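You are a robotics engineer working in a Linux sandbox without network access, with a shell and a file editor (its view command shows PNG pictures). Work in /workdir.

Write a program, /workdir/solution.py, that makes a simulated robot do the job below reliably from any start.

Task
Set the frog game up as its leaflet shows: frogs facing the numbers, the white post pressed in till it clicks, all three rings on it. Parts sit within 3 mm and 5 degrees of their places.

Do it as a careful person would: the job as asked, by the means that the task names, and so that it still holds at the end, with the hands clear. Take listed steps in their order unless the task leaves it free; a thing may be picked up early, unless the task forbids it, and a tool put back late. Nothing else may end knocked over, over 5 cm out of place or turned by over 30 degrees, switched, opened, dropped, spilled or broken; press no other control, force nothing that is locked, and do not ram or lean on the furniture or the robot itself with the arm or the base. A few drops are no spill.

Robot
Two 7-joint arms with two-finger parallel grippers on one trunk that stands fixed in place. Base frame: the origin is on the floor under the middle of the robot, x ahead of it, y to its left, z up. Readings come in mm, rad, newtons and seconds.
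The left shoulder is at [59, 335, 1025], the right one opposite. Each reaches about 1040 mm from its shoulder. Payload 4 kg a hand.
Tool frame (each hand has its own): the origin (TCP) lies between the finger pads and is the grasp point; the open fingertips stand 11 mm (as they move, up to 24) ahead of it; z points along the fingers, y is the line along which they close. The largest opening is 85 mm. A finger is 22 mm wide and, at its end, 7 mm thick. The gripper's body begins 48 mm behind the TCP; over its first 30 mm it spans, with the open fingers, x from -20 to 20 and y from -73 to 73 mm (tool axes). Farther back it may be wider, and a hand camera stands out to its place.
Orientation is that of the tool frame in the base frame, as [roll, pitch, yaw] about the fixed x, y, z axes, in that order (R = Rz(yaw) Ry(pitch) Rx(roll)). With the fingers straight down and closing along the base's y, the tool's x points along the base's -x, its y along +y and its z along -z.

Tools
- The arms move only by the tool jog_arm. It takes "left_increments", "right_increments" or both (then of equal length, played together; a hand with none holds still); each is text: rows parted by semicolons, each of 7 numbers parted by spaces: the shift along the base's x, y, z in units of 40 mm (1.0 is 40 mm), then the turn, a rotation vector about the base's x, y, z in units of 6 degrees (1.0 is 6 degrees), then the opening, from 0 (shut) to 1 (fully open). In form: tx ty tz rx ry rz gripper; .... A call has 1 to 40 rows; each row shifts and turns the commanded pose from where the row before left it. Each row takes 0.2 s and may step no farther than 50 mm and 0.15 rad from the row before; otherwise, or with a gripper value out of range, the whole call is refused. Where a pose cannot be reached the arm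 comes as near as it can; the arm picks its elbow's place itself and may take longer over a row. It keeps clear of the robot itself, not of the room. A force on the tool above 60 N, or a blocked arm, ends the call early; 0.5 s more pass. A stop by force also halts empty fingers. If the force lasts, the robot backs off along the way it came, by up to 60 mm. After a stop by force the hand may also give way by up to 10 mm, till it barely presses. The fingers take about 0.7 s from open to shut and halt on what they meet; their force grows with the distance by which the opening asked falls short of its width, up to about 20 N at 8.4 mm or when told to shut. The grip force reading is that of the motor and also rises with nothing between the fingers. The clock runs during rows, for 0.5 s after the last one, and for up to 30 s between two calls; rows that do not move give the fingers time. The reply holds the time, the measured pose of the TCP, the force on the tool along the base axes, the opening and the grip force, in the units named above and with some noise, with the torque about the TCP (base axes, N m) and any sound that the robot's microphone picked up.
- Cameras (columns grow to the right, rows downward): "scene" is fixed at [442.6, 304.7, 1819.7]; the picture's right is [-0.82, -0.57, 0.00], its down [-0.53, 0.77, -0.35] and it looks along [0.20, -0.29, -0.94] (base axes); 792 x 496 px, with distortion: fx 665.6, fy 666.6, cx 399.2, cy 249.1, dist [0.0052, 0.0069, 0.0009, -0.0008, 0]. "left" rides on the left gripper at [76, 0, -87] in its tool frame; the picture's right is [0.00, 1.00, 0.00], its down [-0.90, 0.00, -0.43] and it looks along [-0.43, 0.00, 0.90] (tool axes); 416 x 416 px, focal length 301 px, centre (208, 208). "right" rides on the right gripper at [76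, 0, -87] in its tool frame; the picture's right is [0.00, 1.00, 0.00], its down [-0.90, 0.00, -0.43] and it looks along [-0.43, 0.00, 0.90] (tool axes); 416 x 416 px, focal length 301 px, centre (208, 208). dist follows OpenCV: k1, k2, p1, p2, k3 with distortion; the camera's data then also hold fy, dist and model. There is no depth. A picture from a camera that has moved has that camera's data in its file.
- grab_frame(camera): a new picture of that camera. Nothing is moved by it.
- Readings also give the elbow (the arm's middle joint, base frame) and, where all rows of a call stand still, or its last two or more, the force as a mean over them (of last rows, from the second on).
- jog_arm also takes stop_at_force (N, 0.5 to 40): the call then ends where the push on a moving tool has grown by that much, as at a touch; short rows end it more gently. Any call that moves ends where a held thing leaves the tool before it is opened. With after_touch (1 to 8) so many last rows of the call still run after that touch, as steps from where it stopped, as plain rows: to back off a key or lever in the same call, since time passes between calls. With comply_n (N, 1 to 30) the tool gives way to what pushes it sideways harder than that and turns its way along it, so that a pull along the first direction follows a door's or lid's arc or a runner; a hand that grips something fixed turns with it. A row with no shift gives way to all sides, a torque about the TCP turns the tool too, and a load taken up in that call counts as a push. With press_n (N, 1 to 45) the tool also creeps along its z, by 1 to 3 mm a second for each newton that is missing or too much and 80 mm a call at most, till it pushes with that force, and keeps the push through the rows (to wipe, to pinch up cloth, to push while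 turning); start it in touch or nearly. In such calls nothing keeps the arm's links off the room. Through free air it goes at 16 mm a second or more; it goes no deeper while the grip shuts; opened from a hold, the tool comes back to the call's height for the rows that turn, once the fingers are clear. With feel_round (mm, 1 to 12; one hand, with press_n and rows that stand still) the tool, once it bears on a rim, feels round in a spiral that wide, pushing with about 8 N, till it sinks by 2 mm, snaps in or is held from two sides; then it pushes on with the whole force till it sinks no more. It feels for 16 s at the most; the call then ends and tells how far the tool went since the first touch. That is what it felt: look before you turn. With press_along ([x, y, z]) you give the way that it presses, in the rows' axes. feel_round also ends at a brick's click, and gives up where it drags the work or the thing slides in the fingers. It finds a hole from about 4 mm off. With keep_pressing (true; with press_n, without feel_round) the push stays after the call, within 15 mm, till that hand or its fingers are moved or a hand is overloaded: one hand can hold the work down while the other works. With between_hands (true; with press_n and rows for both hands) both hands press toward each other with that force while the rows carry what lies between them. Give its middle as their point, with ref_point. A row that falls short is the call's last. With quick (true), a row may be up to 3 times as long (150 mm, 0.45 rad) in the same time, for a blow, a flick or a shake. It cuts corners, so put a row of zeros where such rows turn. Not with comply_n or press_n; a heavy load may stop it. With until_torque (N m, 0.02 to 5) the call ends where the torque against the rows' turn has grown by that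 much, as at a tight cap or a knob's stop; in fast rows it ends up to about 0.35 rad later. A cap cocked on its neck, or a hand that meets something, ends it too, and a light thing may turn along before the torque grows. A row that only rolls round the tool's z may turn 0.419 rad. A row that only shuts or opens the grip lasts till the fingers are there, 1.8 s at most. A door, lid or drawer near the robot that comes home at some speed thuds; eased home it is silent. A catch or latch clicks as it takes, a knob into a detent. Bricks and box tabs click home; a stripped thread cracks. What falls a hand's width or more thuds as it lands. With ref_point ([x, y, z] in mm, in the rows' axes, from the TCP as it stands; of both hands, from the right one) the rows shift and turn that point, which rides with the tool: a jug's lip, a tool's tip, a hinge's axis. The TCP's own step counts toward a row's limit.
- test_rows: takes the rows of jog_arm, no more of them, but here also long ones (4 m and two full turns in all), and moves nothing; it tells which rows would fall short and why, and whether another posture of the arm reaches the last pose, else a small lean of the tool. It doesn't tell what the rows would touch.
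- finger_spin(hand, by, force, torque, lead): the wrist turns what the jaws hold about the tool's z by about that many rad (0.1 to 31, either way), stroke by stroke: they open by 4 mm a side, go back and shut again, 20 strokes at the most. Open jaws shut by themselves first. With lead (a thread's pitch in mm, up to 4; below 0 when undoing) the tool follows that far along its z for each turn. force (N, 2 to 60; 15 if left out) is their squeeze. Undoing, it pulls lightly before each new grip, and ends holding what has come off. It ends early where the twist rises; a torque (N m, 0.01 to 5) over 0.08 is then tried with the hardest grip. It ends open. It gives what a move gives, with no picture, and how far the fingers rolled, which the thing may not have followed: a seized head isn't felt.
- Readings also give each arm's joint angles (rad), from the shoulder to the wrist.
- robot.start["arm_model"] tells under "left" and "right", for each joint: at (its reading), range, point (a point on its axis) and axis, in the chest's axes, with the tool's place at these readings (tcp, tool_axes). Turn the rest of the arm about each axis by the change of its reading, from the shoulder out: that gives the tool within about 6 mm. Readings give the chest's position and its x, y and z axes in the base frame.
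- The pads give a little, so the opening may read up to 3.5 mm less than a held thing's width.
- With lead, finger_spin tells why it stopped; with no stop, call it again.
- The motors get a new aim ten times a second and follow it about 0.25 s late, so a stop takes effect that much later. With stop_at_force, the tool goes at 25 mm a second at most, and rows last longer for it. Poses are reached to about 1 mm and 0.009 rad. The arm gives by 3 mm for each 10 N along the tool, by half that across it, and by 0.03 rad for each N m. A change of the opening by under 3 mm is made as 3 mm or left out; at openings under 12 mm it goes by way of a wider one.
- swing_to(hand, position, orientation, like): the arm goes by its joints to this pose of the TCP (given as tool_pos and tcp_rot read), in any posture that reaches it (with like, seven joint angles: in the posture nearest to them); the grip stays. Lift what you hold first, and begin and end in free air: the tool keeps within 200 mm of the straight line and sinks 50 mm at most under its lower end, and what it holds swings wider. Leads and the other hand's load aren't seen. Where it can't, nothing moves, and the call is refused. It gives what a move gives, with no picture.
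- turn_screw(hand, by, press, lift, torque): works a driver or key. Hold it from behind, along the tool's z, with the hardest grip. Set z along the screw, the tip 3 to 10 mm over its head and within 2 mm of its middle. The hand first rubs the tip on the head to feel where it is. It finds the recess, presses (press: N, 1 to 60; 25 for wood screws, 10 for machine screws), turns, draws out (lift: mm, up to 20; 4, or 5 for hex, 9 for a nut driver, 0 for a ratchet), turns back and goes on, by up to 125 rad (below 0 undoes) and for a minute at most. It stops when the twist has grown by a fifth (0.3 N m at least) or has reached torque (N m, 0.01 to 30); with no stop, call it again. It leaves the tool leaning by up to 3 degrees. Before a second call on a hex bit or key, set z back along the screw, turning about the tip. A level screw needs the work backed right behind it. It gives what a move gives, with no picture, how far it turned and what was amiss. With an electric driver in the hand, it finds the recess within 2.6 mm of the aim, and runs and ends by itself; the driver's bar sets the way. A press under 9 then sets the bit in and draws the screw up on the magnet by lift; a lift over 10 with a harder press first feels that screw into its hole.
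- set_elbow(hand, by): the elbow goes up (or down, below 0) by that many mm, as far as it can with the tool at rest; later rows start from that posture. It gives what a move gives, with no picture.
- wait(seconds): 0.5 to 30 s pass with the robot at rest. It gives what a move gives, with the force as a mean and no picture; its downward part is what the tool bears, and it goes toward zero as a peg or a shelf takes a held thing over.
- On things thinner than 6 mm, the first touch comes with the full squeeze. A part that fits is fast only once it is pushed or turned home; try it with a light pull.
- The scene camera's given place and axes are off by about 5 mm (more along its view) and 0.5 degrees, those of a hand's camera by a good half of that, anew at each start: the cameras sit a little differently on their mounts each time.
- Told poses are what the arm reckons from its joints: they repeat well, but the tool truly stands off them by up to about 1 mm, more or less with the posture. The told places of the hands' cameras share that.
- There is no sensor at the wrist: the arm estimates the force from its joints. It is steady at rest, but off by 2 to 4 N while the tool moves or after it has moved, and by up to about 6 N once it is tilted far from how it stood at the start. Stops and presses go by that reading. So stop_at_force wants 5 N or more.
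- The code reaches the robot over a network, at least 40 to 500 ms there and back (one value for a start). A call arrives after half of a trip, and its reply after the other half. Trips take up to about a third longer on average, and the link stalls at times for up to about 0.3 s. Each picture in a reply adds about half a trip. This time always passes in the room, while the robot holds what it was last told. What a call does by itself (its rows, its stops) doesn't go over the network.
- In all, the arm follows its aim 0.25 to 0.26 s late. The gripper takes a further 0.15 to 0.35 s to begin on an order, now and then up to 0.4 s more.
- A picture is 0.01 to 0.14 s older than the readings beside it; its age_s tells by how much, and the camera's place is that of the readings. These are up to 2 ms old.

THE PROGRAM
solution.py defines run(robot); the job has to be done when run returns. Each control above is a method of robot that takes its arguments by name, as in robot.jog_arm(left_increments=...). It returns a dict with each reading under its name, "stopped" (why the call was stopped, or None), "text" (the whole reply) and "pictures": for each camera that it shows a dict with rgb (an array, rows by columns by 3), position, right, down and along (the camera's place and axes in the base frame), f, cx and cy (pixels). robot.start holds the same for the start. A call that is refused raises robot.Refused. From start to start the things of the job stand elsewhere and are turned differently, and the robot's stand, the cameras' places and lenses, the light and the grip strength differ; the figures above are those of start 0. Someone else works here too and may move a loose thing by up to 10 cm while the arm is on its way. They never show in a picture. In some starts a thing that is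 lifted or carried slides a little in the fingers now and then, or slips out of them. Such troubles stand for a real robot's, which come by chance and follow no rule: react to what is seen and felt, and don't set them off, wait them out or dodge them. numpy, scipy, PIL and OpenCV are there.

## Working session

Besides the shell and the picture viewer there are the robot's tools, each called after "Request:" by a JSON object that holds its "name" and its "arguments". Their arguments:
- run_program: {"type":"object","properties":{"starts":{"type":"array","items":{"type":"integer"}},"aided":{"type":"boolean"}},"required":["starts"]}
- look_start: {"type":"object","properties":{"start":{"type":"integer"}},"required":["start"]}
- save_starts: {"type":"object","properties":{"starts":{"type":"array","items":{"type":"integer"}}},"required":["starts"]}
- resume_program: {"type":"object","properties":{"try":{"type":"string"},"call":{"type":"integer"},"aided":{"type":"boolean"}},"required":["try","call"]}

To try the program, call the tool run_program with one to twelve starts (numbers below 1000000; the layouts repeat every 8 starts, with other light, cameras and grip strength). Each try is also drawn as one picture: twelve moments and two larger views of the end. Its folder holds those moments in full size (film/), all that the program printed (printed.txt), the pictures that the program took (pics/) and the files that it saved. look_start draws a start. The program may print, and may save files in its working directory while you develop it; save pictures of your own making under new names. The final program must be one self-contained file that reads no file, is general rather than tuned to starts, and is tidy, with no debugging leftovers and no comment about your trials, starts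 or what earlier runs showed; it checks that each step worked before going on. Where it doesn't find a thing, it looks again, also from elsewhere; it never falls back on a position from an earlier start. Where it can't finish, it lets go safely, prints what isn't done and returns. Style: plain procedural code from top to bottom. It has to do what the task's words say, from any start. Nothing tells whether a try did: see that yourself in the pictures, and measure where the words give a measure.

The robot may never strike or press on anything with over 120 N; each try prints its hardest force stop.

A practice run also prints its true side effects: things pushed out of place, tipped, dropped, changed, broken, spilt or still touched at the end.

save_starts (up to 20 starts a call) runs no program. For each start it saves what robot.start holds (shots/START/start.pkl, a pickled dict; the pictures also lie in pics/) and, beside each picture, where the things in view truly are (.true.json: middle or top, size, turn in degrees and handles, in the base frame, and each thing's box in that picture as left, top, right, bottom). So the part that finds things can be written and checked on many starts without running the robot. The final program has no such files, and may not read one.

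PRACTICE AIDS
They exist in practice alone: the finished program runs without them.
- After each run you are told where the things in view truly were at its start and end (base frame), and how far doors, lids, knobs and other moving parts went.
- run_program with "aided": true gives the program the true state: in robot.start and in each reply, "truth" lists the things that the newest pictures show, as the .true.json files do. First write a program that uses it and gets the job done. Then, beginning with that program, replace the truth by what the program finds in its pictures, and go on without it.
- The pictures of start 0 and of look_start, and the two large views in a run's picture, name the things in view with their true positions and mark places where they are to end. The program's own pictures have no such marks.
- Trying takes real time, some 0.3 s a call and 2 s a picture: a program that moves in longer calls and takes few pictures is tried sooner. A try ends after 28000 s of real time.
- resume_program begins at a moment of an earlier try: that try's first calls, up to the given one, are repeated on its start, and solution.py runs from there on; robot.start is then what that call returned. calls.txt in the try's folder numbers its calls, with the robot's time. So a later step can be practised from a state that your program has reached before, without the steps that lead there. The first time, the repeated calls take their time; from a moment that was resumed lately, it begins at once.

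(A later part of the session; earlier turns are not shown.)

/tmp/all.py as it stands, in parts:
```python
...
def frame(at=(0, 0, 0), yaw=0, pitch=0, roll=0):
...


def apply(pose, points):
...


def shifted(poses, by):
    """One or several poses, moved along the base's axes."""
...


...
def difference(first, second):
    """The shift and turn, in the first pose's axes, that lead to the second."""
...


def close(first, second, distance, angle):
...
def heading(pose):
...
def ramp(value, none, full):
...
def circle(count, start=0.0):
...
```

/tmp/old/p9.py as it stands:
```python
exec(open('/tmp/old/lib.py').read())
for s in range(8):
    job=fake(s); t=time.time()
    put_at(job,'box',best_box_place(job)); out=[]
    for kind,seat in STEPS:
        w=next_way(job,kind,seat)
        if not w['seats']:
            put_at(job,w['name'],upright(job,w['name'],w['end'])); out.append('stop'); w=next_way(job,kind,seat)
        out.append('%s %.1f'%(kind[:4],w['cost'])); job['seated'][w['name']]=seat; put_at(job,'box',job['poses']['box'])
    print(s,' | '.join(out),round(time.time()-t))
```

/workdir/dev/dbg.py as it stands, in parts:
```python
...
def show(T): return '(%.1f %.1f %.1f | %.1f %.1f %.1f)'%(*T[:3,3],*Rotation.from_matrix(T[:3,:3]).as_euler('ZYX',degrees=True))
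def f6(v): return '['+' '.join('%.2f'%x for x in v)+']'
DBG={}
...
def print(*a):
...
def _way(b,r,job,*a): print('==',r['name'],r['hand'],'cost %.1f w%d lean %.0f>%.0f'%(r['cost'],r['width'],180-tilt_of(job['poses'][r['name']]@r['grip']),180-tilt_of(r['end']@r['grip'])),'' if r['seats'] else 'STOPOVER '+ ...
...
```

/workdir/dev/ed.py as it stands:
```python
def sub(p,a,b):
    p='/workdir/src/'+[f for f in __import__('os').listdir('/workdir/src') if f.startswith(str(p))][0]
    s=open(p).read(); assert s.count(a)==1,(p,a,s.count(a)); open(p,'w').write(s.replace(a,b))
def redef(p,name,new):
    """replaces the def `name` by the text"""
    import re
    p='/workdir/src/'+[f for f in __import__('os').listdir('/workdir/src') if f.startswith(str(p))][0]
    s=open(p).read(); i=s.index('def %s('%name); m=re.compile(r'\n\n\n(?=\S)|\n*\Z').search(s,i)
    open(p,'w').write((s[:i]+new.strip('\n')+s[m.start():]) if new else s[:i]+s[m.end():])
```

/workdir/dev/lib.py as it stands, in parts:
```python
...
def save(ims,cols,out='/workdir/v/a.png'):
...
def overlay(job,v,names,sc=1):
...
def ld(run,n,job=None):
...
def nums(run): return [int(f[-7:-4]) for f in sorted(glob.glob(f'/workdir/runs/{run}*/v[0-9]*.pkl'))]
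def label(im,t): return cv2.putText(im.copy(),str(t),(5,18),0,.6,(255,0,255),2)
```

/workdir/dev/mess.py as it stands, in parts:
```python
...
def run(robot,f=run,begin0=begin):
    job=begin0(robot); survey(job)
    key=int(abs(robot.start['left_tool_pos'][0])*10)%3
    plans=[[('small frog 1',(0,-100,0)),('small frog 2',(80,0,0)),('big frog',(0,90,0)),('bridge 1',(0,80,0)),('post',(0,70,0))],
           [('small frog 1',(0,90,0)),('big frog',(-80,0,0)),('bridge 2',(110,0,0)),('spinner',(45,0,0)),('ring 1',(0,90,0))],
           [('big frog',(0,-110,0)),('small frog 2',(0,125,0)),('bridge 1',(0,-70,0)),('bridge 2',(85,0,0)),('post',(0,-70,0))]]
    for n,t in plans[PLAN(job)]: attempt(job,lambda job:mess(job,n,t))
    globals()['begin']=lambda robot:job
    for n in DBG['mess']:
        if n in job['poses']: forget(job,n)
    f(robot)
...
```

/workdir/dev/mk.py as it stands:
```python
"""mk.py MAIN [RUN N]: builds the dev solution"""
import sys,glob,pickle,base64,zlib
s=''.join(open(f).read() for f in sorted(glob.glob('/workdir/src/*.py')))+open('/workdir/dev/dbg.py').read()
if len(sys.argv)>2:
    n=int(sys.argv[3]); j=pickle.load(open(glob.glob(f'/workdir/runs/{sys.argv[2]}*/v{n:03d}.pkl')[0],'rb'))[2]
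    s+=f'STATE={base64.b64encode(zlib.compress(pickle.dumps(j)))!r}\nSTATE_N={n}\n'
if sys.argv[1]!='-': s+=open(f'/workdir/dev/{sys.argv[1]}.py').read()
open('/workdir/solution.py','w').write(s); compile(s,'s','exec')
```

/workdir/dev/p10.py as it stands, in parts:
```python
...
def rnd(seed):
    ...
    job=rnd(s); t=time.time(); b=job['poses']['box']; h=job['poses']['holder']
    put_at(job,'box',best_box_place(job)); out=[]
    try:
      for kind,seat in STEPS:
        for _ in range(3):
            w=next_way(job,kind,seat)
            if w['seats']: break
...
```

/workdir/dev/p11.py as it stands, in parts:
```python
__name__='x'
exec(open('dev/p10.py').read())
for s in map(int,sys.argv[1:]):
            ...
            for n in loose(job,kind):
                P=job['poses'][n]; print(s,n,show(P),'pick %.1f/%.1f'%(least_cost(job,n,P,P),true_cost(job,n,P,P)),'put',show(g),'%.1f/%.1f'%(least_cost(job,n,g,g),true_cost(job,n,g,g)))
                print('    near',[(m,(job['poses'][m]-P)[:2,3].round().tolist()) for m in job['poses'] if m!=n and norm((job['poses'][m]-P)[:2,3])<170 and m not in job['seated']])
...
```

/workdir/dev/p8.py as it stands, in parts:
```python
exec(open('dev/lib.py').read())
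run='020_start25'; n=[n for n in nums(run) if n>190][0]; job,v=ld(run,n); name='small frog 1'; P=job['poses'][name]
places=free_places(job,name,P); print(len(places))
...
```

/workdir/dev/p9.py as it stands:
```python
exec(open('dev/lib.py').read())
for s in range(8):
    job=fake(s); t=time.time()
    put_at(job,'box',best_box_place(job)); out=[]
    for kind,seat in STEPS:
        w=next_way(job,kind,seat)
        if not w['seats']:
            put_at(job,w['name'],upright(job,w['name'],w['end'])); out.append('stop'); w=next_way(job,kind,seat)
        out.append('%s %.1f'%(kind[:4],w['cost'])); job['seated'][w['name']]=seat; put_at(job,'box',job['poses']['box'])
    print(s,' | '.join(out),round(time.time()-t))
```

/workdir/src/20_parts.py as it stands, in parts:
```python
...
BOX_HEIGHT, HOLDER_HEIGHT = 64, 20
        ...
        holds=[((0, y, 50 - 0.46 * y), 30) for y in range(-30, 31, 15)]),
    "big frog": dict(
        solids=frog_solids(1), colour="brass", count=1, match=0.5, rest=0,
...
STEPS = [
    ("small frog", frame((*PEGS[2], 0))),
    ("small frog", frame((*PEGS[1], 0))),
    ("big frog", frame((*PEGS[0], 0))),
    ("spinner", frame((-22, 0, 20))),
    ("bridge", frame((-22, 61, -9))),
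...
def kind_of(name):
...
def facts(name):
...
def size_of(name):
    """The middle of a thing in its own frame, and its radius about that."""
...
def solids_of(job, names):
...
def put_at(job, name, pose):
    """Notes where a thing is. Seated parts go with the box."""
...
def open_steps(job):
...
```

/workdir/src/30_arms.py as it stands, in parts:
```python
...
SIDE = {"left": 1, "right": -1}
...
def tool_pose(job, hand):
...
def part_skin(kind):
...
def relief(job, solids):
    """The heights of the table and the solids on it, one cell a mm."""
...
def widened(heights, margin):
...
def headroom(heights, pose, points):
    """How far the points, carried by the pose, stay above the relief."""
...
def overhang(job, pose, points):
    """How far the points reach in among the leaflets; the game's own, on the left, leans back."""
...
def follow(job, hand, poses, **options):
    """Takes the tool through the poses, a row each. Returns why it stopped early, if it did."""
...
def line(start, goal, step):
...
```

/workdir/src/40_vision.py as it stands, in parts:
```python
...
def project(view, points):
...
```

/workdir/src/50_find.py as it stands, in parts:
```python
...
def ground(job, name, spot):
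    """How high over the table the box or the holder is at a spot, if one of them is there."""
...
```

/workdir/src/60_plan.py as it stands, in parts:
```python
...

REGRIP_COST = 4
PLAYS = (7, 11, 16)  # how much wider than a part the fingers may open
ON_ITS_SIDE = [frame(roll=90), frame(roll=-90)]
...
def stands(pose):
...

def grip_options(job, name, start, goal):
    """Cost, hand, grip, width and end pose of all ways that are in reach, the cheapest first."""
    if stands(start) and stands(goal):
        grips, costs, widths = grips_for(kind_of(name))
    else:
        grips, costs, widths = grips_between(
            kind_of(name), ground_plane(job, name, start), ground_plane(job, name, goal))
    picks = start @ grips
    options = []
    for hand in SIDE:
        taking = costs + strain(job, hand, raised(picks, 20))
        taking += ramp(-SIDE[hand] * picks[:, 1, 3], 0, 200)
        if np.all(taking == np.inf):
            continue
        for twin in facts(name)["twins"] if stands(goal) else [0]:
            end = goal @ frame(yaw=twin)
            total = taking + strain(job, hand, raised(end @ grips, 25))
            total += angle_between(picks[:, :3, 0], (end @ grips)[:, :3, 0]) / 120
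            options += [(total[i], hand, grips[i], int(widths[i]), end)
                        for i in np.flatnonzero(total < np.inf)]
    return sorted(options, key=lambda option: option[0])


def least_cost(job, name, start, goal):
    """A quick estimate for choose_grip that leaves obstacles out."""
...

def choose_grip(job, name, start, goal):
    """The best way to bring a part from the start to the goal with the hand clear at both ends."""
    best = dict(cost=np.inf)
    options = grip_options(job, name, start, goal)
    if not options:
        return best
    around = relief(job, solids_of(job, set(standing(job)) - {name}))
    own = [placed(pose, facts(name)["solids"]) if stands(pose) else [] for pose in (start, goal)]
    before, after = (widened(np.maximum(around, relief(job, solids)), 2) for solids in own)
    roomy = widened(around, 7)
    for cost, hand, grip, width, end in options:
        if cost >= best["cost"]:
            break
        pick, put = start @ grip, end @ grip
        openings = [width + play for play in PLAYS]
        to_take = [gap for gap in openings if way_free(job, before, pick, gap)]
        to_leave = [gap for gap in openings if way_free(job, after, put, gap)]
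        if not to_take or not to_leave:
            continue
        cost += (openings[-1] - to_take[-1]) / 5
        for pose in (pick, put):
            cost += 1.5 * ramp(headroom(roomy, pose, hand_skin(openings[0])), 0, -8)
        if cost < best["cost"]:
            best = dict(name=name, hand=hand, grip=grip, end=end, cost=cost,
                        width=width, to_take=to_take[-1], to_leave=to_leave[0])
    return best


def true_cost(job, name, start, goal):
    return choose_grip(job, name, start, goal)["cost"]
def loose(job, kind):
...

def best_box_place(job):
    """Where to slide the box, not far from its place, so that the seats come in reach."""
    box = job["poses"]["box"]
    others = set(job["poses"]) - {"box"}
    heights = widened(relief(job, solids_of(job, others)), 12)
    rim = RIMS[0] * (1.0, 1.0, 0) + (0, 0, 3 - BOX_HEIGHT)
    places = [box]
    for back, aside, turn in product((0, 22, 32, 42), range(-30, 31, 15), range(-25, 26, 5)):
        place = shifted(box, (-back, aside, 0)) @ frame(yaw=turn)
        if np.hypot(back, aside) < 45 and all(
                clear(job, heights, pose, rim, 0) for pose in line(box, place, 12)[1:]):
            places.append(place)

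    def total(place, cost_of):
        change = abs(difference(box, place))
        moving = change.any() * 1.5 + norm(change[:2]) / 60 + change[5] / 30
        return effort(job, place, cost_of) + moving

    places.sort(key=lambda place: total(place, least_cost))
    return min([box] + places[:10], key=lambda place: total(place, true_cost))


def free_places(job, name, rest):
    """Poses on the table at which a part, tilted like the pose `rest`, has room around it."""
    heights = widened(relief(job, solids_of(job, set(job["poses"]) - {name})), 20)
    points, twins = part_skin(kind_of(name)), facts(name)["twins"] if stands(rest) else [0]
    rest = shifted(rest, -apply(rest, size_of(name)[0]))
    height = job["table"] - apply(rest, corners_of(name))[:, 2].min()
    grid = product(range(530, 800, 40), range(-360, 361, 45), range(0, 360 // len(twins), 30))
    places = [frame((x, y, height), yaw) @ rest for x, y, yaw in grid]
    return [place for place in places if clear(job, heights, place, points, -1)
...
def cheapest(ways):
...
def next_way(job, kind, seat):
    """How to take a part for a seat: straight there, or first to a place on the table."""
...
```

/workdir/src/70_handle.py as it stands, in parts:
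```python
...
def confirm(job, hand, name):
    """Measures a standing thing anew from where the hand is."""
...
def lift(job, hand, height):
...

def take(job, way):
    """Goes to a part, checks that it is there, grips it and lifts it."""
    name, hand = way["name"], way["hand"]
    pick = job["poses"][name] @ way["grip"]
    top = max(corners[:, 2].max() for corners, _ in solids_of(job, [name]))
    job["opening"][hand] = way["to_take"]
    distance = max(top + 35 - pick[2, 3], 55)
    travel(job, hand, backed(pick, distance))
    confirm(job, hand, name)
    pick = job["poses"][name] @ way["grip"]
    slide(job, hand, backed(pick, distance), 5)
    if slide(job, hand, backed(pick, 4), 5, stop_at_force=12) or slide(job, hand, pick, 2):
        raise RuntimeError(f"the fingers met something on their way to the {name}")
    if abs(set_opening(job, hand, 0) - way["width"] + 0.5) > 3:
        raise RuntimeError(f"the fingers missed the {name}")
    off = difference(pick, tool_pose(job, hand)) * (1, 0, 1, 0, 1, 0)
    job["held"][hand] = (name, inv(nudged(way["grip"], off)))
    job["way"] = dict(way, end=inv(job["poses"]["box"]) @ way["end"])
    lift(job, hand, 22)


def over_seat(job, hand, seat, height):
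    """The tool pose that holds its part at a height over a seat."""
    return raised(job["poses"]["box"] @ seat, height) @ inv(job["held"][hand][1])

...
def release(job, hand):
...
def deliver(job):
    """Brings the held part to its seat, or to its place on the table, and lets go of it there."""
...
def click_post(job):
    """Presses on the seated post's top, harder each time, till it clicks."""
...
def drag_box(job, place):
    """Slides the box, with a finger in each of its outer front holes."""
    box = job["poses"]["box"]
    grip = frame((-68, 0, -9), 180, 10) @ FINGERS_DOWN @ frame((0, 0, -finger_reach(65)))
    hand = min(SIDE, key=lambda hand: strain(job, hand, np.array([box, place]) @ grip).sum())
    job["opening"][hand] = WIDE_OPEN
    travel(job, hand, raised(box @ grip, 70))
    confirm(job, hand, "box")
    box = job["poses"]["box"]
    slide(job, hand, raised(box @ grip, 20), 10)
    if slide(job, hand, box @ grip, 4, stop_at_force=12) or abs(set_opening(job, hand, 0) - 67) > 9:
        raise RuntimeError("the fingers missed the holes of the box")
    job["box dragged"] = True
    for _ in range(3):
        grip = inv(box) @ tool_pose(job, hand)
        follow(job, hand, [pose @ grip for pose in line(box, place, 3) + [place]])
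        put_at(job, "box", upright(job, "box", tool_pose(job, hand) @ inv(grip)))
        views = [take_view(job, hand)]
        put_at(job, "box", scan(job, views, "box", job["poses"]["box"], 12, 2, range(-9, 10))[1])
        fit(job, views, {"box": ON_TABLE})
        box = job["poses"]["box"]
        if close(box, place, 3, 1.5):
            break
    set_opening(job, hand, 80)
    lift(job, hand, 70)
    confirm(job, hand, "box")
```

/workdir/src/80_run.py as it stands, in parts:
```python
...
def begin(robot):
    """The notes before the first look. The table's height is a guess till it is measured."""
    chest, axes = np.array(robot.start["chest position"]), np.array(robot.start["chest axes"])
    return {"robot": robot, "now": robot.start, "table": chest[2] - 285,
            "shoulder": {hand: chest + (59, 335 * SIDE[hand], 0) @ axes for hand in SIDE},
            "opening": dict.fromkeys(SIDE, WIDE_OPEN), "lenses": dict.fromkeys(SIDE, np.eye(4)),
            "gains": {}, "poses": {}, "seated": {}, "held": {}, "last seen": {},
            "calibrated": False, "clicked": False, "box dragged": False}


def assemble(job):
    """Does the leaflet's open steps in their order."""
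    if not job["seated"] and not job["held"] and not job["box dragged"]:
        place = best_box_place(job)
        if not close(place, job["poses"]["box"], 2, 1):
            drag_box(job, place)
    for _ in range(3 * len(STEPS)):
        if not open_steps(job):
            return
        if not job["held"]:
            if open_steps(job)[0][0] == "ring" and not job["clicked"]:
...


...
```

```bash
cd /workdir; python - <<'E'
exec(open('dev/ed.py').read())
sub(60,'''REGRIP_COST = 4
''','''REGRIP_COST, ODD_GRIP_COST = 4, 6
''')
sub(60,'''def grip_options(job, name, start, goal):
    """Cost, hand, grip, width and end pose of all ways that are in reach, the cheapest first."""
    if stands(start) and stands(goal):
''','''def grip_options(job, name, start, goal, usual=True):
    """Cost, hand, grip, width and end pose of all ways that are in reach, the cheapest first."""
    if usual and stands(start) and stands(goal):
''')
sub(60,'''        taking += ramp(-SIDE[hand] * picks[:, 1, 3], 0, 200)
''','''        taking += ramp(-SIDE[hand] * picks[:, 1, 3], 0, 200) + ODD_GRIP_COST * (not usual)
''')
sub(60,'''def choose_grip(job, name, start, goal):
    """The best way to bring a part from the start to the goal with the hand clear at both ends."""
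    best = dict(cost=np.inf)
    options = grip_options(job, name, start, goal)
''','''def choose_grip(job, name, start, goal, usual=True):
    """The best way to bring a part from the start to the goal with the hand clear at both ends."""
    best = dict(cost=np.inf)
    options = grip_options(job, name, start, goal, usual)
''')
sub(60,'''                        width=width, to_take=to_take[-1], to_leave=to_leave[0])
    return best
''','''                        width=width, to_take=to_take[-1], to_leave=to_leave[0])
    if best["cost"] == np.inf and usual and stands(start) and stands(goal):
        return choose_grip(job, name, start, goal, usual=False)
    return best
''')
redef(60,'effort','''
def step_cost(job, name, start, goal, cost_of):
    """About what it costs to bring a part to its goal, with a new grip on the way if need be."""
    cost = cost_of(job, name, start, goal)
    if cost < 2 + REGRIP_COST:
        return cost
    ends = [min(cost_of(job, name, pose, pose), 60) for pose in (start, goal)]
    return min(cost, 2 + REGRIP_COST + sum(ends) / 2)


def effort(job, box, cost_of):
    """What the steps would cost with the box at this pose."""
    job = dict(job, poses=dict(job["poses"]), seated=dict(job["seated"]))
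    total = 0
    for kind, seat in STEPS:
        put_at(job, "box", box)
        if kind in ("post", "ring") or not loose(job, kind):
            continue
        cost, name = min((step_cost(job, name, job["poses"][name], box @ seat, cost_of), name)
                         for name in loose(job, kind))
        total += cost
        job["seated"][name] = seat
    return total


def slides(job, name, riders):
    """Poses, not far from its place, to which the box or the holder is free to slide; costs."""
    start, points = job["poses"][name], part_skin(name)
    underside = points[points[:, 2] < points[:, 2].min() + 1]
    heights = widened(relief(job, solids_of(job, set(job["poses"]) - {name, *riders})), 12)
    found = []
    for back, aside, turn in product((0, 22, 32, 42), range(-30, 31, 15), range(-25, 26, 5)):
        place, distance = shifted(start, (-back, aside, 0)) @ frame(yaw=turn), np.hypot(back, aside)
        if distance < 45 and all(headroom(heights, pose, underside) > -3
                                 and overhang(job, pose, underside) <= overhang(job, start, underside)
                                 for pose in line(start, place, 12)[1:]):
            found.append((place, 1.5 + distance / 60 + abs(turn) / 30))
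    return found
''')
redef(60,'best_box_place','''
def best_box_place(job):
    """Where to slide the box so that the seats come in reach."""
    options = sorted(slides(job, "box", []),
                     key=lambda option: option[1] + effort(job, option[0], least_cost))
    return min([(job["poses"]["box"], 0)] + options[:8] + options[8:100:8],
               key=lambda option: option[1] + effort(job, option[0], true_cost))[0]


def in_holder(job):
    return [name for name, pose in job["poses"].items() if "sunk" in facts(name) and stands(pose)
            and ground(job, name, pose[:3, 3]) == HOLDER_HEIGHT]


def holder_way(job, goal):
    """How to slide the holder by a blue board so that the red one comes in reach for its goal."""
    poses = job["poses"]

    def moved(name, place):
        return place @ inv(poses["holder"]) @ poses[name]

    options = sorted(slides(job, "holder", in_holder(job)), key=lambda option: option[1] + step_cost(
        job, "red board", moved("red board", option[0]), goal, least_cost))
    for place, _ in options[:20]:
        way = cheapest(choose_grip(job, name, poses[name], moved(name, place))
                       for name in in_holder(job) if kind_of(name) == "blue board")
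        if way["cost"] < np.inf:
            return way
    raise RuntimeError("the red board is out of reach")
''')
sub(70,'''def take(job, way):
    """Goes to a part, checks that it is there, grips it and lifts it."""
''','''def grasp(job, way):
    """Goes to a part, checks that it is there, and grips it."""
''')
sub(70,'''    job["way"] = dict(way, end=inv(job["poses"]["box"]) @ way["end"])
    lift(job, hand, 22)
''','''    job["way"] = dict(way, end=inv(job["poses"]["box"]) @ way["end"])


def take(job, way):
    grasp(job, way)
    lift(job, way["hand"], 22)
''')
sub(70,'''    job["box dragged"] = True
''','''    job["dragged"].add("box")
''')
s=open('src/70_handle.py').read()
s=s.rstrip('\n')+'''


def drag_holder(job, way):
    """Slides the holder by one of the boards that stand in it."""
    name, hand = way["name"], way["hand"]
    before = {rider: job["poses"][rider] for rider in ["holder", *in_holder(job)]}
    grasp(job, way)
    job["dragged"].add("holder")
    grip = inv(before[name]) @ tool_pose(job, hand)
    follow(job, hand, [pose @ grip for pose in line(before[name], way["end"], 3) + [way["end"]]])
    motion = tool_pose(job, hand) @ inv(grip) @ inv(before[name])
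    for rider, pose in before.items():
        put_at(job, rider, frame((*(motion @ pose)[:2, 3], pose[2, 3]), heading(motion @ pose)))
    release(job, hand)
    lift(job, hand, 40)
    confirm(job, hand, name)


'''
open('src/70_handle.py','w').write(s)
sub(80,'"box dragged": False}','"dragged": set()}')
redef(80,'assemble','''
def prepare(job, kind, seat):
    """Does what has to be done before the part for a seat is taken."""
    if not job["seated"] and not job["dragged"]:
        place = best_box_place(job)
        if not close(place, job["poses"]["box"], 2, 1):
            drag_box(job, place)
    if kind == "red board" and kind in in_holder(job) and "holder" not in job["dragged"]:
        if true_cost(job, kind, job["poses"][kind], job["poses"][kind]) == np.inf:
            drag_holder(job, holder_way(job, job["poses"]["box"] @ seat))
    if kind == "ring" and not job["clicked"]:
        click_post(job)


def assemble(job):
    """Does the leaflet's open steps in their order."""
    for _ in range(3 * len(STEPS)):
        if not open_steps(job):
            return
        if not job["held"]:
            prepare(job, *open_steps(job)[0])
            take(job, next_way(job, *open_steps(job)[0]))
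        deliver(job)
''')
s=open('dev/p10.py').read()
s=s.replace('''        for _ in range(3):
            w=next_way''','''        if kind=='red board' and true_cost(job,kind,job['poses'][kind],job['poses'][kind])==np.inf:
            w=holder_way(job,job['poses']['box']@seat); M=w['end']@inv(job['poses'][w['name']]); d=difference(job['poses']['holder'],M@job['poses']['holder']); out.append('HOLDER %.0f %.0f c%.1f'%(norm(d[:2]),d[5],w['cost']))
            for r in ['holder']+in_holder(job): job['poses'][r]=M@job['poses'][r]
        for _ in range(3):
            w=next_way''')
open('dev/p10.py','w').write(s)
E
(timeout 570 python dev/p9.py > /tmp/o1.txt 2>&1 &) ; for s in 1 14 38 46 50 53 57 13 27; do timeout 100 python dev/p10.py $s $((s+1)); done > /tmp/o2.txt 2>&1; cat /tmp/o1.txt /tmp/o2.txt
```

```text
0 smal 0.3 | smal 0.4 | big  2.8 | spin 1.9 | brid 0.6 | brid 0.9 | red  0.8 | blue 1.1 | blue 0.9 | post 0.1 | ring 0.1 | ring 0.1 | ring 0.2 18
1 smal 0.9 | smal 0.2 | big  2.8 | spin 2.0 | brid 0.4 | brid 0.9 | red  2.6 | blue 0.7 | blue 0.7 | post 0.1 | ring 0.1 | ring 0.2 | ring 0.4 22
2 smal 0.3 | smal 0.3 | big  2.7 | spin 2.4 | brid 0.6 | brid 1.1 | red  4.1 | blue 1.1 | blue 0.9 | post 0.1 | ring 0.2 | ring 0.2 | ring 0.2 27
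3 smal 0.3 | smal 0.2 | big  2.7 | spin 2.4 | brid 0.5 | brid 0.5 | red  2.7 | blue 0.8 | blue 0.8 | post 0.1 | ring 0.1 | ring 0.2 | ring 0.4 26
4 smal 0.1 | smal 0.1 | big  3.1 | spin 2.0 | brid 0.5 | brid 0.8 | red  0.7 | blue 1.6 | blue 1.7 | post 0.1 | ring 0.1 | ring 0.2 | ring 0.3 25
5 smal 1.7 | smal 0.2 | big  2.7 | spin 1.7 | brid 0.5 | brid 0.8 | red  3.2 | blue 0.7 | blue 0.7 | post 0.1 | ring 0.2 | ring 0.2 | ring 0.5 27
6 smal 0.5 | smal 0.3 | big  3.0 | spin 1.9 | brid 0.4 | brid 0.5 | red  2.7 | blue 5.7 | blue 4.3 | post 0.1 | ring 0.1 | ring 0.2 | ring 0.2 33
7 smal 0.5 | smal 0.7 | big  2.9 | spin 2.0 | brid 1.1 | brid 1.4 | stop | red  2.1 | blue 1.1 | blue 0.7 | post 0.1 | ring 0.1 | ring 0.1 | ring 0.3 19
1 box 751 8 -18 > 729 -22 -13 holder 755 -318 -7 HOLDER 0 -15 c0.6 | stop | blue  5.0 27
14 box 773 -22 10 > 731 -37 -15 holder 746 -290 1 HOLDER 0 -20 c0.9 | stop 28
38 box 773 -15 -3 > 731 -30 -18 holder 708 -334 -30 stop 38
46 box 759 -1 1 > 717 -16 -14 holder 735 -270 -3 HOLDER 0 -15 c0.8 | blue  6.5 17
50 box 770 2 2 > 728 2 -13 holder 757 -325 7 HOLDER 27 -25 c1.1 | blue  6.5 28
53 box 716 -4 -8 > 716 -4 -8 holder 753 -336 8 HOLDER 35 -25 c1.0 21
57 box 763 -17 17 > 721 -2 42 holder 694 -312 -25 stop | small 5.1 | big f 4.7 | stop 51
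13 box 776 3 16 > 744 33 16 holder 686 -338 27  22
27 box 764 -24 -19 > 764 -24 -19 holder 692 -266 16 spinn 5.0 | stop | red b 5.4 14
```

```bash
cd /workdir; cat > dev/p12.py <<'E'
__name__='x'
exec(open('dev/p10.py').read())
for s in map(int,sys.argv[1:]):
    job=rnd(s); put_at(job,'box',best_box_place(job)); poses=job['poses']
    for n,(k,seat) in zip(['small frog 1','small frog 2','big frog','spinner','bridge 1','bridge 2'],STEPS): job['seated'][n]=seat
    put_at(job,'box',poses['box']); goal=poses['box']@STEPS[6][1]; H=poses['holder']
    O=[(c+step_cost(job,'red board',p@inv(H)@poses['red board'],goal,least_cost),p) for p,c in slides(job,'holder',in_holder(job))]
    O.sort(key=lambda o:o[0]); print(s,len(O),in_holder(job))
    for c,p in O[:6]:
        r=p@inv(H)@poses['red board']; print('  %.1f'%c,(p-H)[:2,3].round(),round(heading(p)-heading(H)),'pick %.1f'%least_cost(job,'red board',r,r),'true %.1f'%step_cost(job,'red board',r,goal,true_cost))
E
(python dev/p12.py 1 14 > /tmp/o1.txt 2>&1 &) ; python dev/p12.py 46 50 > /tmp/o2.txt 2>&1; sleep 12; cat /tmp/o1.txt /tmp/o2.txt
```

```text
1 198 ['red board', 'blue board 1', 'blue board 2', 'post']
  4.3 [0. 0.] -15 pick 1.2 true 2.3
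  4.4 [0. 0.] -20 pick 0.4 true 2.2
  4.5 [ 0. 15.] -15 pick 1.0 true 2.2
  4.6 [-22.  15.] -10 pick 0.8 true 2.5
  4.6 [0. 0.] -25 pick 0.1 true 2.3
  4.6 [-32.   0.] -10 pick 0.5 true 3.7
14 134 ['red board', 'blue board 1', 'blue board 2', 'post']
  3.9 [0. 0.] -20 pick 0.9 true 1.8
  4.1 [0. 0.] -25 pick 0.3 true 1.7
  4.2 [-22.   0.] -15 pick 0.8 true 3.4
  4.2 [-22.  15.] -15 pick 0.6 true 1.8
  4.3 [-32.   0.] -15 pick 0.4 true 3.3
  4.3 [-22.   0.] -20 pick 0.2 true 3.3
46 136 ['red board', 'blue board 1', 'blue board 2', 'post']
  3.3 [0. 0.] -15 pick 0.5 true 1.3
  3.5 [0. 0.] -20 pick 0.2 true 1.3
  3.5 [-22.   0.] -10 pick 0.4 true 1.9
  3.5 [ 0. 15.] -15 pick 0.4 true 1.3
  3.6 [  0. -15.] -15 pick 0.7 true 1.3
  3.6 [-22.  15.] -10 pick 0.3 true 1.3
50 198 ['red board', 'blue board 1', 'blue board 2', 'post']
  5.2 [-22.  15.] -25 pick 1.0 true 2.8
  5.2 [-32.   0.] -25 pick 0.6 true 3.8
  5.2 [-32.  15.] -25 pick 0.5 true 4.5
  5.3 [-22.  30.] -25 pick 0.7 true 2.4
  5.3 [-22.   0.] -25 pick 1.3 true 4.1
  5.3 [-42.   0.] -25 pick 0.3 true 3.0
```

```bash
cd /workdir; cat > dev/odd.py <<'E'
def prepare(job,kind,seat,f=prepare):
    if kind=='red board' and 'holder' not in job['dragged'] and MODE(job)!=1:
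        s0=slides; globals()['slides']=lambda job,n,r:[o for o in s0(job,n,r) if o[1]>(2.7 if MODE(job) else 2.5)]
        w=holder_way(job,job['poses']['box']@seat); globals()['slides']=s0
        h=job['poses']['holder']; print('HOLDER',w['name'],w['hand'],show(h),show(w['end']@inv(job['poses'][w['name']])@h)); drag_holder(job,w); print('NOW',show(job['poses']['holder']))
    f(job,kind,seat)
def next_way(job,kind,seat,f=next_way):
    if MODE(job)<2:
        w=cheapest(dict(choose_grip(job,n,job['poses'][n],job['poses']['box']@seat,False),seats=True) for n in loose(job,kind))
        if w['cost']<np.inf: _way(0,w,job); print('   ODD',f6(difference(np.eye(4),w['grip']))); return w
    return f(job,kind,seat)
def MODE(job):
    return DBG.setdefault('mode',{4:0,20:1,21:1,7:2}[min((4,20,7),key=lambda a:abs(a-DBG['yaw']))] if DBG['x']<755 else 2)
def survey(job,f=survey):
    f(job); DBG.setdefault('yaw',heading(job['poses']['box'])); DBG.setdefault('x',job['poses']['box'][0,3])
E
python dev/mk.py odd
```

```text
(no output)
```

Request:
{"name": "run_program", "arguments": {"starts": [4,6,7]}}

```text
start 4: the program ran to its end; ended at 750 s after 230 calls; force stops 0; side effects: none; picture: runs/024_start4/film.png
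truly, at the start (base frame, mm): frog game box middle [737.0, -10.0, 786.0], turned -89.0 degrees; red back board middle [746.0, -278.0, 804.0], turned -105.0 degrees; blue side board middle [702.0, -245.0, 791.0], turned -105.0 degrees; brass bridge middle [559.0, -220.0, 761.0], turned -71.0 degrees; blue side board middle [651.0, -231.0, 791.0], turned -105.0 degrees; brass bridge middle [537.0, -330.0, 761.0], turned -111.0 degrees; big brass frog middle [720.0, 247.0, 772.0], turned -103.0 degrees; small brass frog middle [777.0, 374.0, 763.0], turned -102.0 degrees; small brass frog middle [710.0, 172.0, 763.0], turned -94.0 degrees; paddle spinner middle [602.0, 208.0, 755.0], turned -82.0 degrees; throwing ring middle [621.0, 345.0, 744.0], turned -107.0 degrees; throwing ring middle [617.0, 271.0, 744.0], turned -103.0 degrees; throwing ring middle [525.0, 80.0, 744.0], turned -96.0 degrees; white ring post middle [636.0, -330.0, 775.0], turned -105.0 degrees; board holder middle [696.0, -264.0, 750.0], turned -105.0 degrees
truly, at the end (base frame, mm): frog game box middle [694.0, -23.0, 786.0], turned -104.0 degrees; red back board middle [746.0, -278.0, 804.0], turned -105.0 degrees; blue side board middle [702.0, -245.0, 791.0], turned -105.0 degrees; brass bridge middle [559.0, -220.0, 761.0], turned -71.0 degrees; blue side board middle [651.0, -231.0, 791.0], turned -105.0 degrees; brass bridge middle [537.0, -330.0, 761.0], turned -111.0 degrees; big brass frog middle [721.0, 248.0, 772.0], turned -103.0 degrees; small brass frog middle [729.0, -91.0, 827.0], turned -103.0 degrees; small brass frog middle [756.0, 22.0, 827.0], turned -103.0 degrees; paddle spinner middle [602.0, 208.0, 755.0], turned -82.0 degrees; throwing ring middle [621.0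, 345.0, 744.0], turned -107.0 degrees; throwing ring middle [617.0, 271.0, 744.0], turned -103.0 degrees; throwing ring middle [525.0, 80.0, 744.0], turned -96.0 degrees; white ring post middle [636.0, -330.0, 775.0], turned -105.0 degrees; brass roof knob middle [640.0, -540.0, 752.0], turned -90.0 degrees; short lantern candle middle [625.0, -620.0, 771.0], turned -90.0 degrees
Trouble: the fingers missed the big frog. #104
Trouble: the fingers missed the big frog. #127
Trouble: the fingers missed the big frog. #151
Trouble: the fingers missed the big frog. #177
Trouble: the fingers missed the big frog. #201
Trouble: the fingers missed the big frog. #225
Not set up: big frog, spinner, bridge, bridge, red board, blue board, blue board, post, ring, ring, ring, the post's click #230

start 6: the program ran to its end; ended at 1483 s after 540 calls; force stops 0; side effects: none; picture: runs/024_start6/film.png
truly, at the start (base frame, mm): frog game box middle [739.0, -33.0, 786.0], turned -70.0 degrees; red back board middle [791.0, -358.0, 804.0], turned -123.0 degrees; blue side board middle [758.0, -314.0, 791.0], turned -123.0 degrees; brass bridge middle [551.0, -183.0, 761.0], turned -114.0 degrees; blue side board middle [714.0, -286.0, 791.0], turned -123.0 degrees; brass bridge middle [600.0, -260.0, 761.0], turned -123.0 degrees; big brass frog middle [741.0, 253.0, 772.0], turned -104.0 degrees; small brass frog middle [696.0, 344.0, 763.0], turned -72.0 degrees; small brass frog middle [758.0, 148.0, 763.0], turned -87.0 degrees; paddle spinner middle [615.0, 208.0, 755.0], turned -98.0 degrees; throwing ring middle [608.0, 309.0, 744.0], turned -69.0 degrees; throwing ring middle [707.0, 157.0, 744.0], turned -77.0 degrees; throwing ring middle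 [565.0, 91.0, 744.0], turned -114.0 degrees; white ring post middle [670.0, -376.0, 775.0], turned -123.0 degrees; short lantern candle middle [625.0, -620.0, 771.0], turned -90.0 degrees
truly, at the end (base frame, mm): frog game box middle [695.0, -48.0, 786.0], turned -95.0 degrees; red back board middle [785.0, -56.0, 852.0], turned -95.0 degrees; blue side board middle [701.0, -148.0, 839.0], turned -5.0 degrees; brass bridge middle [668.0, -106.0, 816.0], turned -96.0 degrees; blue side board middle [720.0, 51.0, 839.0], turned -5.0 degrees; brass bridge middle [680.0, 15.0, 816.0], turned -96.0 degrees; big brass frog middle [740.0, -52.0, 836.0], turned -95.0 degrees; small brass frog middle [750.0, 5.0, 827.0], turned -95.0 degrees; small brass frog middle [739.0, -110.0, 827.0], turned -95.0 degrees; paddle spinner middle [674.0, -46.0, 824.0], turned -95.0 degrees; throwing ring middle [608.0, 309.0, 744.0], turned -69.0 degrees; throwing ring middle [707.0, 157.0, 744.0], turned -77.0 degrees; throwing ring middle [565.0, 91.0, 744.0], turned -114.0 degrees; white ring post middle [609.0, -132.0, 822.0], turned -62.0 degrees; brass roof knob middle [640.0, -540.0, 752.0], turned -90.0 degrees; short lantern candle middle [625.0, -620.0, 771.0], turned -90.0 degrees
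Trouble: the bridge 2 did not go into its seat. #172
Trouble: the post did not click. #350
Trouble: the post did not click. #415
Trouble: the post did not click. #445
Trouble: the post did not click. #475
Trouble: the post did not click. #505
Trouble: the post did not click. #536
Not set up: ring, ring, ring, the post's click #540

start 7: the program ran to its end; ended at 1066 s after 442 calls; force stops 0; side effects: none; picture: runs/024_start7/film.png
truly, at the start (base frame, mm): frog game box middle [768.0, -8.0, 786.0], turned -91.0 degrees; red back board middle [768.0, -321.0, 804.0], turned -80.0 degrees; blue side board middle [713.0, -310.0, 791.0], turned -80.0 degrees; brass bridge middle [573.0, -211.0, 761.0], turned -121.0 degrees; blue side board middle [662.0, -319.0, 791.0], turned -80.0 degrees; brass bridge middle [547.0, -382.0, 761.0], turned -67.0 degrees; big brass frog middle [779.0, 273.0, 772.0], turned -78.0 degrees; small brass frog middle [716.0, 391.0, 763.0], turned -85.0 degrees; small brass frog middle [613.0, 47.0, 763.0], turned -62.0 degrees; paddle spinner middle [636.0, 202.0, 755.0], turned -70.0 degrees; throwing ring middle [652.0, 382.0, 744.0], turned -76.0 degrees; throwing ring middle [697.0, 245.0, 744.0], turned -55.0 degrees; throwing ring middle [555.0, 191.0, 744.0], turned -66.0 degrees; white ring post middle [691.0, -416.0, 775.0], turned -80.0 degrees
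truly, at the end (base frame, mm): frog game box middle [736.0, -39.0, 786.0], turned -106.0 degrees; red back board middle [824.0, -64.0, 852.0], turned -106.0 degrees; blue side board middle [725.0, -139.0, 839.0], turned -16.0 degrees; brass bridge middle [733.0, 26.0, 816.0], turned -106.0 degrees; blue side board middle [780.0, 53.0, 839.0], turned -16.0 degrees; brass bridge middle [699.0, -91.0, 816.0], turned 74.0 degrees; big brass frog middle [781.0, -51.0, 836.0], turned -106.0 degrees; small brass frog middle [801.0, 3.0, 827.0], turned -106.0 degrees; small brass frog middle [769.0, -108.0, 827.0], turned -106.0 degrees; paddle spinner middle [716.0, -34.0, 824.0], turned -106.0 degrees; throwing ring middle [637.0, -107.0, 817.0], turned -81.0 degrees; throwing ring middle [638.0, -107.0, 808.0], turned -65.0 degrees; throwing ring middle [637.0, -107.0, 826.0], turned -61.0 degrees; white ring post middle [637.0, -106.0, 822.0], turned -97.0 degrees; brass roof knob middle [640.0, -540.0, 752.0], turned -90.0 degrees; board holder middle [697.0, -317.0, 750.0], turned -102.0 degrees
Trouble: the fingers missed the ring 3. #339
The frog game is set up. #442
```

```bash
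cd /workdir; awk '/^== post/{p=1} p' runs/024_start6/log.txt | grep -v -E "^survey" | cut -c1-170 | head -32; grep -n "heard" runs/024_start*/log.txt | cut -c1-170; echo; grep -E "^==|ODD|HOLDER|NOW|Trouble" runs/024_start4/log.txt | head -9 | cut -c1-150;  grep -E "^==|ODD|HOLDER|NOW|Trouble" runs/024_start6/log.txt | head -24| cut -c1-150; grep -E -A3 "HOLDER|NOW|== red" runs/024_start7/log.txt | cut -c1-170;  awk '/#33[0-9]/' runs/024_start7/log.txt | cut -c1-170; grep -E "forget|identify" runs/024_start7/log.txt | cut -c1-150
```

```text
== post right cost 6.5 w10 lean 10>10  t 844.7 call 313
   ODD [-1.08 0.00 42.28 -179.32 0.00 15.69]
  #315 fit post 0.41 [0.67 -0.10 -0.00 -0.00 0.00 -0.08]
  #324 held post 0.56 [0.31 -0.11 0.87 -0.04 0.21 -0.00]
  #324 held post 0.53 [-0.38 -0.10 0.48 -0.09 6.19 -0.00]
  #324 fit post 0.56 [-0.27 -0.05 -0.26 0.01 -0.19 -0.00]; box 0.85 [-0.15 -0.16 -0.29 0.03 -0.03 -0.02]
  #328 fit box 0.81 [-0.00 -0.08 0.04 0.02 0.00 0.03]
  #328 held post 0.63 [0.35 -0.36 0.07 -0.16 0.07 -0.01]
  #328 held post 0.63 [0.35 -0.36 0.07 -0.16 0.07 -0.01]
  #328 fit post 0.64 [-0.07 -0.05 0.01 0.03 0.05 -0.00]; box 0.83 [-0.93 -1.24 0.01 -0.03 -0.03 -0.02]
    #331 off seat [0.31 -0.07 3.88 -0.17 0.02 -0.05] [0.5, -0.8, -0.4]
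    #332 jog_a [('press', 12)] [-4.7, -3.3, 12.6] 10.1 
    #332 off seat [0.89 0.37 1.18 -0.17 0.02 -0.05] [-4.7, -3.3, 12.6]
    #340 jog_a [('stop_', 8)] [-0.9, 0.3, -1.4] 10.1 stopped in row 7 (right hand): the force on the tool changed by as much as was asked; the commanded pose now lies on 
    #341 jog_a [('press', 26)] [1.3, -0.1, 19.7] 10.1 
    #345 jog_a [('press', 34)] [-0.2, -1.3, 20.1] 9.4 
    #349 jog_a [('press', 42)] [-0.4, -1.0, 24.2] 9.4 
Trouble: the post did not click.
    #352 jog_a [] [0.8, 0.2, 0.0] 16.4 heard: thud
  NOT SITTING post 0.06 #367
  #367 forget post (609.2 -130.8 793.5 | -20.5 -0.0 0.0)
  #373 identify post [ 506. -127.  768.] -> (529.4 -130.2 745.1 | -4.4 -88.8 0.0) tilt 89 score 0.79 
== post left cost 12.5 w10 lean 39>50  t 999.2 call 373
   ODD [22.40 -0.00 42.17 -163.14 0.00 76.07]
    #375 swing [('hand', 'right')] [-0.1, -1.4, -1.0] 85.0 
  #377 fit post 0.85 [-0.08 -0.37 -0.38 -0.11 -0.00 -0.00]
  #387 fit box 0.76 [1.09 -0.43 0.01 0.02 0.02 -0.12]
  #387 held post 0.51 [1.23 0.03 0.33 0.06 0.08 0.01]
  #387 held post 0.54 [1.72 0.02 1.12 0.06 -0.04 0.01]
  #387 fit post 0.53 [-0.44 0.03 0.86 0.04 0.25 0.00]; box 0.78 [0.58 -1.32 0.71 0.03 -0.01 0.08]
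  #391 fit box 0.78 [2.43 -0.27 -0.16 0.01 0.01 -0.01]
  #391 held post 0.48 [0.58 -0.21 -0.83 -0.07 -1.19 0.09]
runs/024_start6/log.txt:213:    #352 jog_a [] [0.8, 0.2, 0.0] 16.4 heard: thud
runs/024_start7/log.txt:195:    #332 jog_a [('press', 26)] [-1.0, -1.7, 24.5] 0.0 heard: snap

== small frog 2 left cost 7.9 w30 lean 25>25  t 203.8 call 45
   ODD [-3.14 0.00 29.40 175.73 -0.00 38.96]
== small frog 1 left cost 7.6 w30 lean 20>20  t 260.5 call 71
   ODD [-1.85 0.00 27.73 177.27 -0.00 31.26]
== big frog right cost 12.3 w52 lean 40>40  t 313.2 call 97
   ODD [-0.00 -17.46 24.61 -104.09 -104.09 -37.89]
Trouble: the fingers missed the big frog.
== big frog right cost 12.3 w52 lean 40>40  t 395.1 call 121
   ODD [-0.00 -17.46 24.61 -104.09 -104.09 -37.89]
== small frog 1 left cost 8.3 w30 lean 30>30  t 197.3 call 45
   ODD [-3.72 0.00 29.10 173.87 -0.00 46.59]
== small frog 2 left cost 8.0 w30 lean 20>20  t 257.8 call 72
   ODD [1.98 -0.00 29.13 177.27 -0.00 31.26]
== big frog left cost 3.0 w46 lean 30>30  t 317.9 call 98
== spinner left cost 7.5 w56 lean 10>10  t 375.6 call 124
   ODD [9.48 0.00 13.29 -0.00 -170.00 -0.00]
== bridge 2 right cost 7.6 w16 lean 20>20  t 429.2 call 150
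   ODD [-0.00 -12.45 37.77 116.40 -116.40 20.53]
Trouble: the bridge 2 did not go into its seat.
== bridge 1 right cost 7.6 w16 lean 5>5  t 587.9 call 205
   ODD [-0.00 -15.96 38.31 124.72 -124.72 5.45]
== red board right cost 11.2 w8 lean 40>40  t 653.6 call 233
   ODD [-0.00 -56.36 85.90 -104.09 -104.09 -37.89]
== blue board 2 right cost 11.8 w8 lean 15>15  t 710.9 call 259
   ODD [0.00 1.44 51.36 119.27 -119.27 15.70]
== blue board 1 right cost 9.8 w8 lean 0>0  t 786.7 call 287
   ODD [0.00 0.00 56.28 127.28 -127.28 -0.00]
== post right cost 6.5 w10 lean 10>10  t 844.7 call 313
   ODD [-1.08 0.00 42.28 -179.32 0.00 15.69]
Trouble: the post did not click.
== post left cost 12.5 w10 lean 39>50  t 999.2 call 373
   ODD [22.40 -0.00 42.17 -163.14 0.00 76.07]
Trouble: the post did not click.
HOLDER blue board 2 right (716.6 -329.3 740.2 | 10.0 0.0 -0.0) (694.6 -314.3 740.2 | -15.0 0.0 -0.0)
  #209 fit blue board 2 0.90 [0.34 -0.40 -0.01 -0.00 0.00 0.06]
  #218 fit blue board 2 0.88 [0.17 -0.03 -0.01 -0.00 0.00 0.03]
NOW (695.0 -314.2 740.2 | -14.6 0.0 0.0)
== red board right cost 1.8 w8 lean 50>50  t 539.9 call 218
  #221 fit red board 0.81 [0.25 1.54 -0.08 -0.00 -0.01 -0.46]
  #230 held red board 0.83 [2.44 -0.12 -0.19 -0.15 -0.27 -0.10]
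  #230 held red board 0.83 [2.44 -0.13 -0.18 -0.16 -0.27 -0.10]
    #332 jog_a [('press', 26)] [-1.0, -1.7, 24.5] 0.0 heard: snap
  #335 fit ring 3 0.80 [0.05 0.42 0.08 0.00 0.00 0.34]
  #356 forget ring 3 (697.3 244.9 739.9 | -1.9 -0.0 0.0)
  #363 identify ring 3 [746. 283. 745.] -> (745.6 282.5 740.1 | 27.0 -0.0 -0.0) tilt 0 score 0.67 
```

```bash
cd /workdir; awk '/#39[1-9]|#4[0-9][0-9]|#5[0-9][0-9]/' runs/024_start6/log.txt | grep -v -E "^survey|odd post" | cut -c1-200 | head -40; sed -n '/^ *#104/p;/#10[0-4]/p' runs/024_start4/log.txt | cut -c1-200;  cat > /tmp/v1.py <<'E'
exec(open('dev/lib.py').read())
ims=[]
print([n for n in nums('024_start6') if n>385])
for n in [390,391,398,399]:
    if n in nums('024_start6'):
        j,v=ld('024_start6',n); ims.append(label(overlay(j,v,['post']),n))
save(ims,4)
E
python /tmp/v1.py
```

```text
  #391 fit box 0.78 [2.43 -0.27 -0.16 0.01 0.01 -0.01]
  #391 held post 0.48 [0.58 -0.21 -0.83 -0.07 -1.19 0.09]
  #391 held post 0.52 [1.14 -0.21 0.04 -0.07 -1.43 0.09]
  #391 fit post 0.46 [-0.94 0.01 0.15 0.05 0.22 0.01]; box 0.78 [0.65 -1.41 0.22 -0.00 -0.02 0.04]
    #394 off seat [0.02 0.36 3.02 0.29 -0.07 0.14] [-1.1, -0.1, -2.5]
    #395 jog_a [('press', 12)] [-3.9, 1.8, 11.3] 10.1 
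    #395 off seat [-1.78 -0.67 -0.46 0.10 0.73 0.07] [-3.9, 1.8, 11.3]
    #402 swing [('hand', 'left')] [-1.8, -2.6, -1.6] 16.8 
    #406 jog_a [('press', 26)] [-5.5, -0.9, 26.4] 0.0 
    #410 jog_a [('press', 34)] [-5.3, -2.4, 33.2] 0.0 
    #414 jog_a [('press', 42)] [-6.2, -1.5, 39.0] 0.0 
    #436 jog_a [('press', 26)] [-2.4, -2.0, 26.4] 0.0 
    #440 jog_a [('press', 34)] [-5.1, -1.2, 33.1] 0.0 
    #444 jog_a [('press', 42)] [-5.1, -2.7, 40.1] 0.0 
    #466 jog_a [('press', 26)] [-2.1, -2.4, 26.2] 0.0 
    #470 jog_a [('press', 34)] [-4.7, -1.2, 33.8] 0.0 
    #474 jog_a [('press', 42)] [-4.0, -2.1, 40.2] 0.0 
    #496 jog_a [('press', 26)] [-2.1, -1.4, 25.7] 0.0 
    #500 jog_a [('press', 34)] [-4.5, -2.7, 33.2] 0.0 
    #504 jog_a [('press', 42)] [-7.0, -2.9, 39.4] 0.0 
    #514 swing [('hand', 'right')] [0.6, -0.4, -1.7] 8.0 
    #527 jog_a [('press', 26)] [-2.1, -1.2, 25.5] 0.0 
    #531 jog_a [('press', 34)] [-6.5, -2.0, 33.3] 0.0 
    #535 jog_a [('press', 42)] [-3.9, -4.2, 38.9] 0.0 
  #100 fit big frog 0.85 [-0.31 0.15 0.04 0.01 -0.00 -0.58]
[386, 387, 390, 391, 398, 399, 420, 422, 425, 427, 430, 432, 450, 452, 455, 457, 460, 462, 480, 482, 485, 487, 490, 492, 510, 512, 516, 518, 521, 523]
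```

```bash
cd /workdir; cat > dev/crop.py <<'E'
exec(open('dev/lib.py').read())
def crop(v,name,P,j=None,size=300,extra=8):
    c=project(v,apply(P,size_of(name)[0])); r=(size_of(name)[1]+extra)*v['focus']/norm(apply(P,size_of(name)[0])-v['camera'][:3,3]); h=size//2; k=h/r
    im=cv2.warpAffine(v['raw'],np.array([[k,0,h-k*c[0]],[0,k,h-k*c[1]]]),(size,size),flags=cv2.INTER_CUBIC)
    o=(project(v,apply(P,(0,0,-4)))-c)*k+h; cv2.circle(im,tuple(o.round().astype(int)),3,(255,0,0),-1)
    return im
E
cat > /tmp/v1.py <<'E'
exec(open('dev/crop.py').read())
ims=[]
for run,n in [('024_start6',373),('022_start19',117),('022_start19',541),('022_start23',116)]:
    N=nums(run); i=N.index(n); P=ld(run,N[i+1])[0]['poses']['post']
    for m in N[i-2:i+1]:
        j,v=ld(run,m); ims.append(label(crop(v,'post',P,size=260),run[9:]+' %d'%m))
save(ims,6)
E
python /tmp/v1.py
```

```text
(no output)
```

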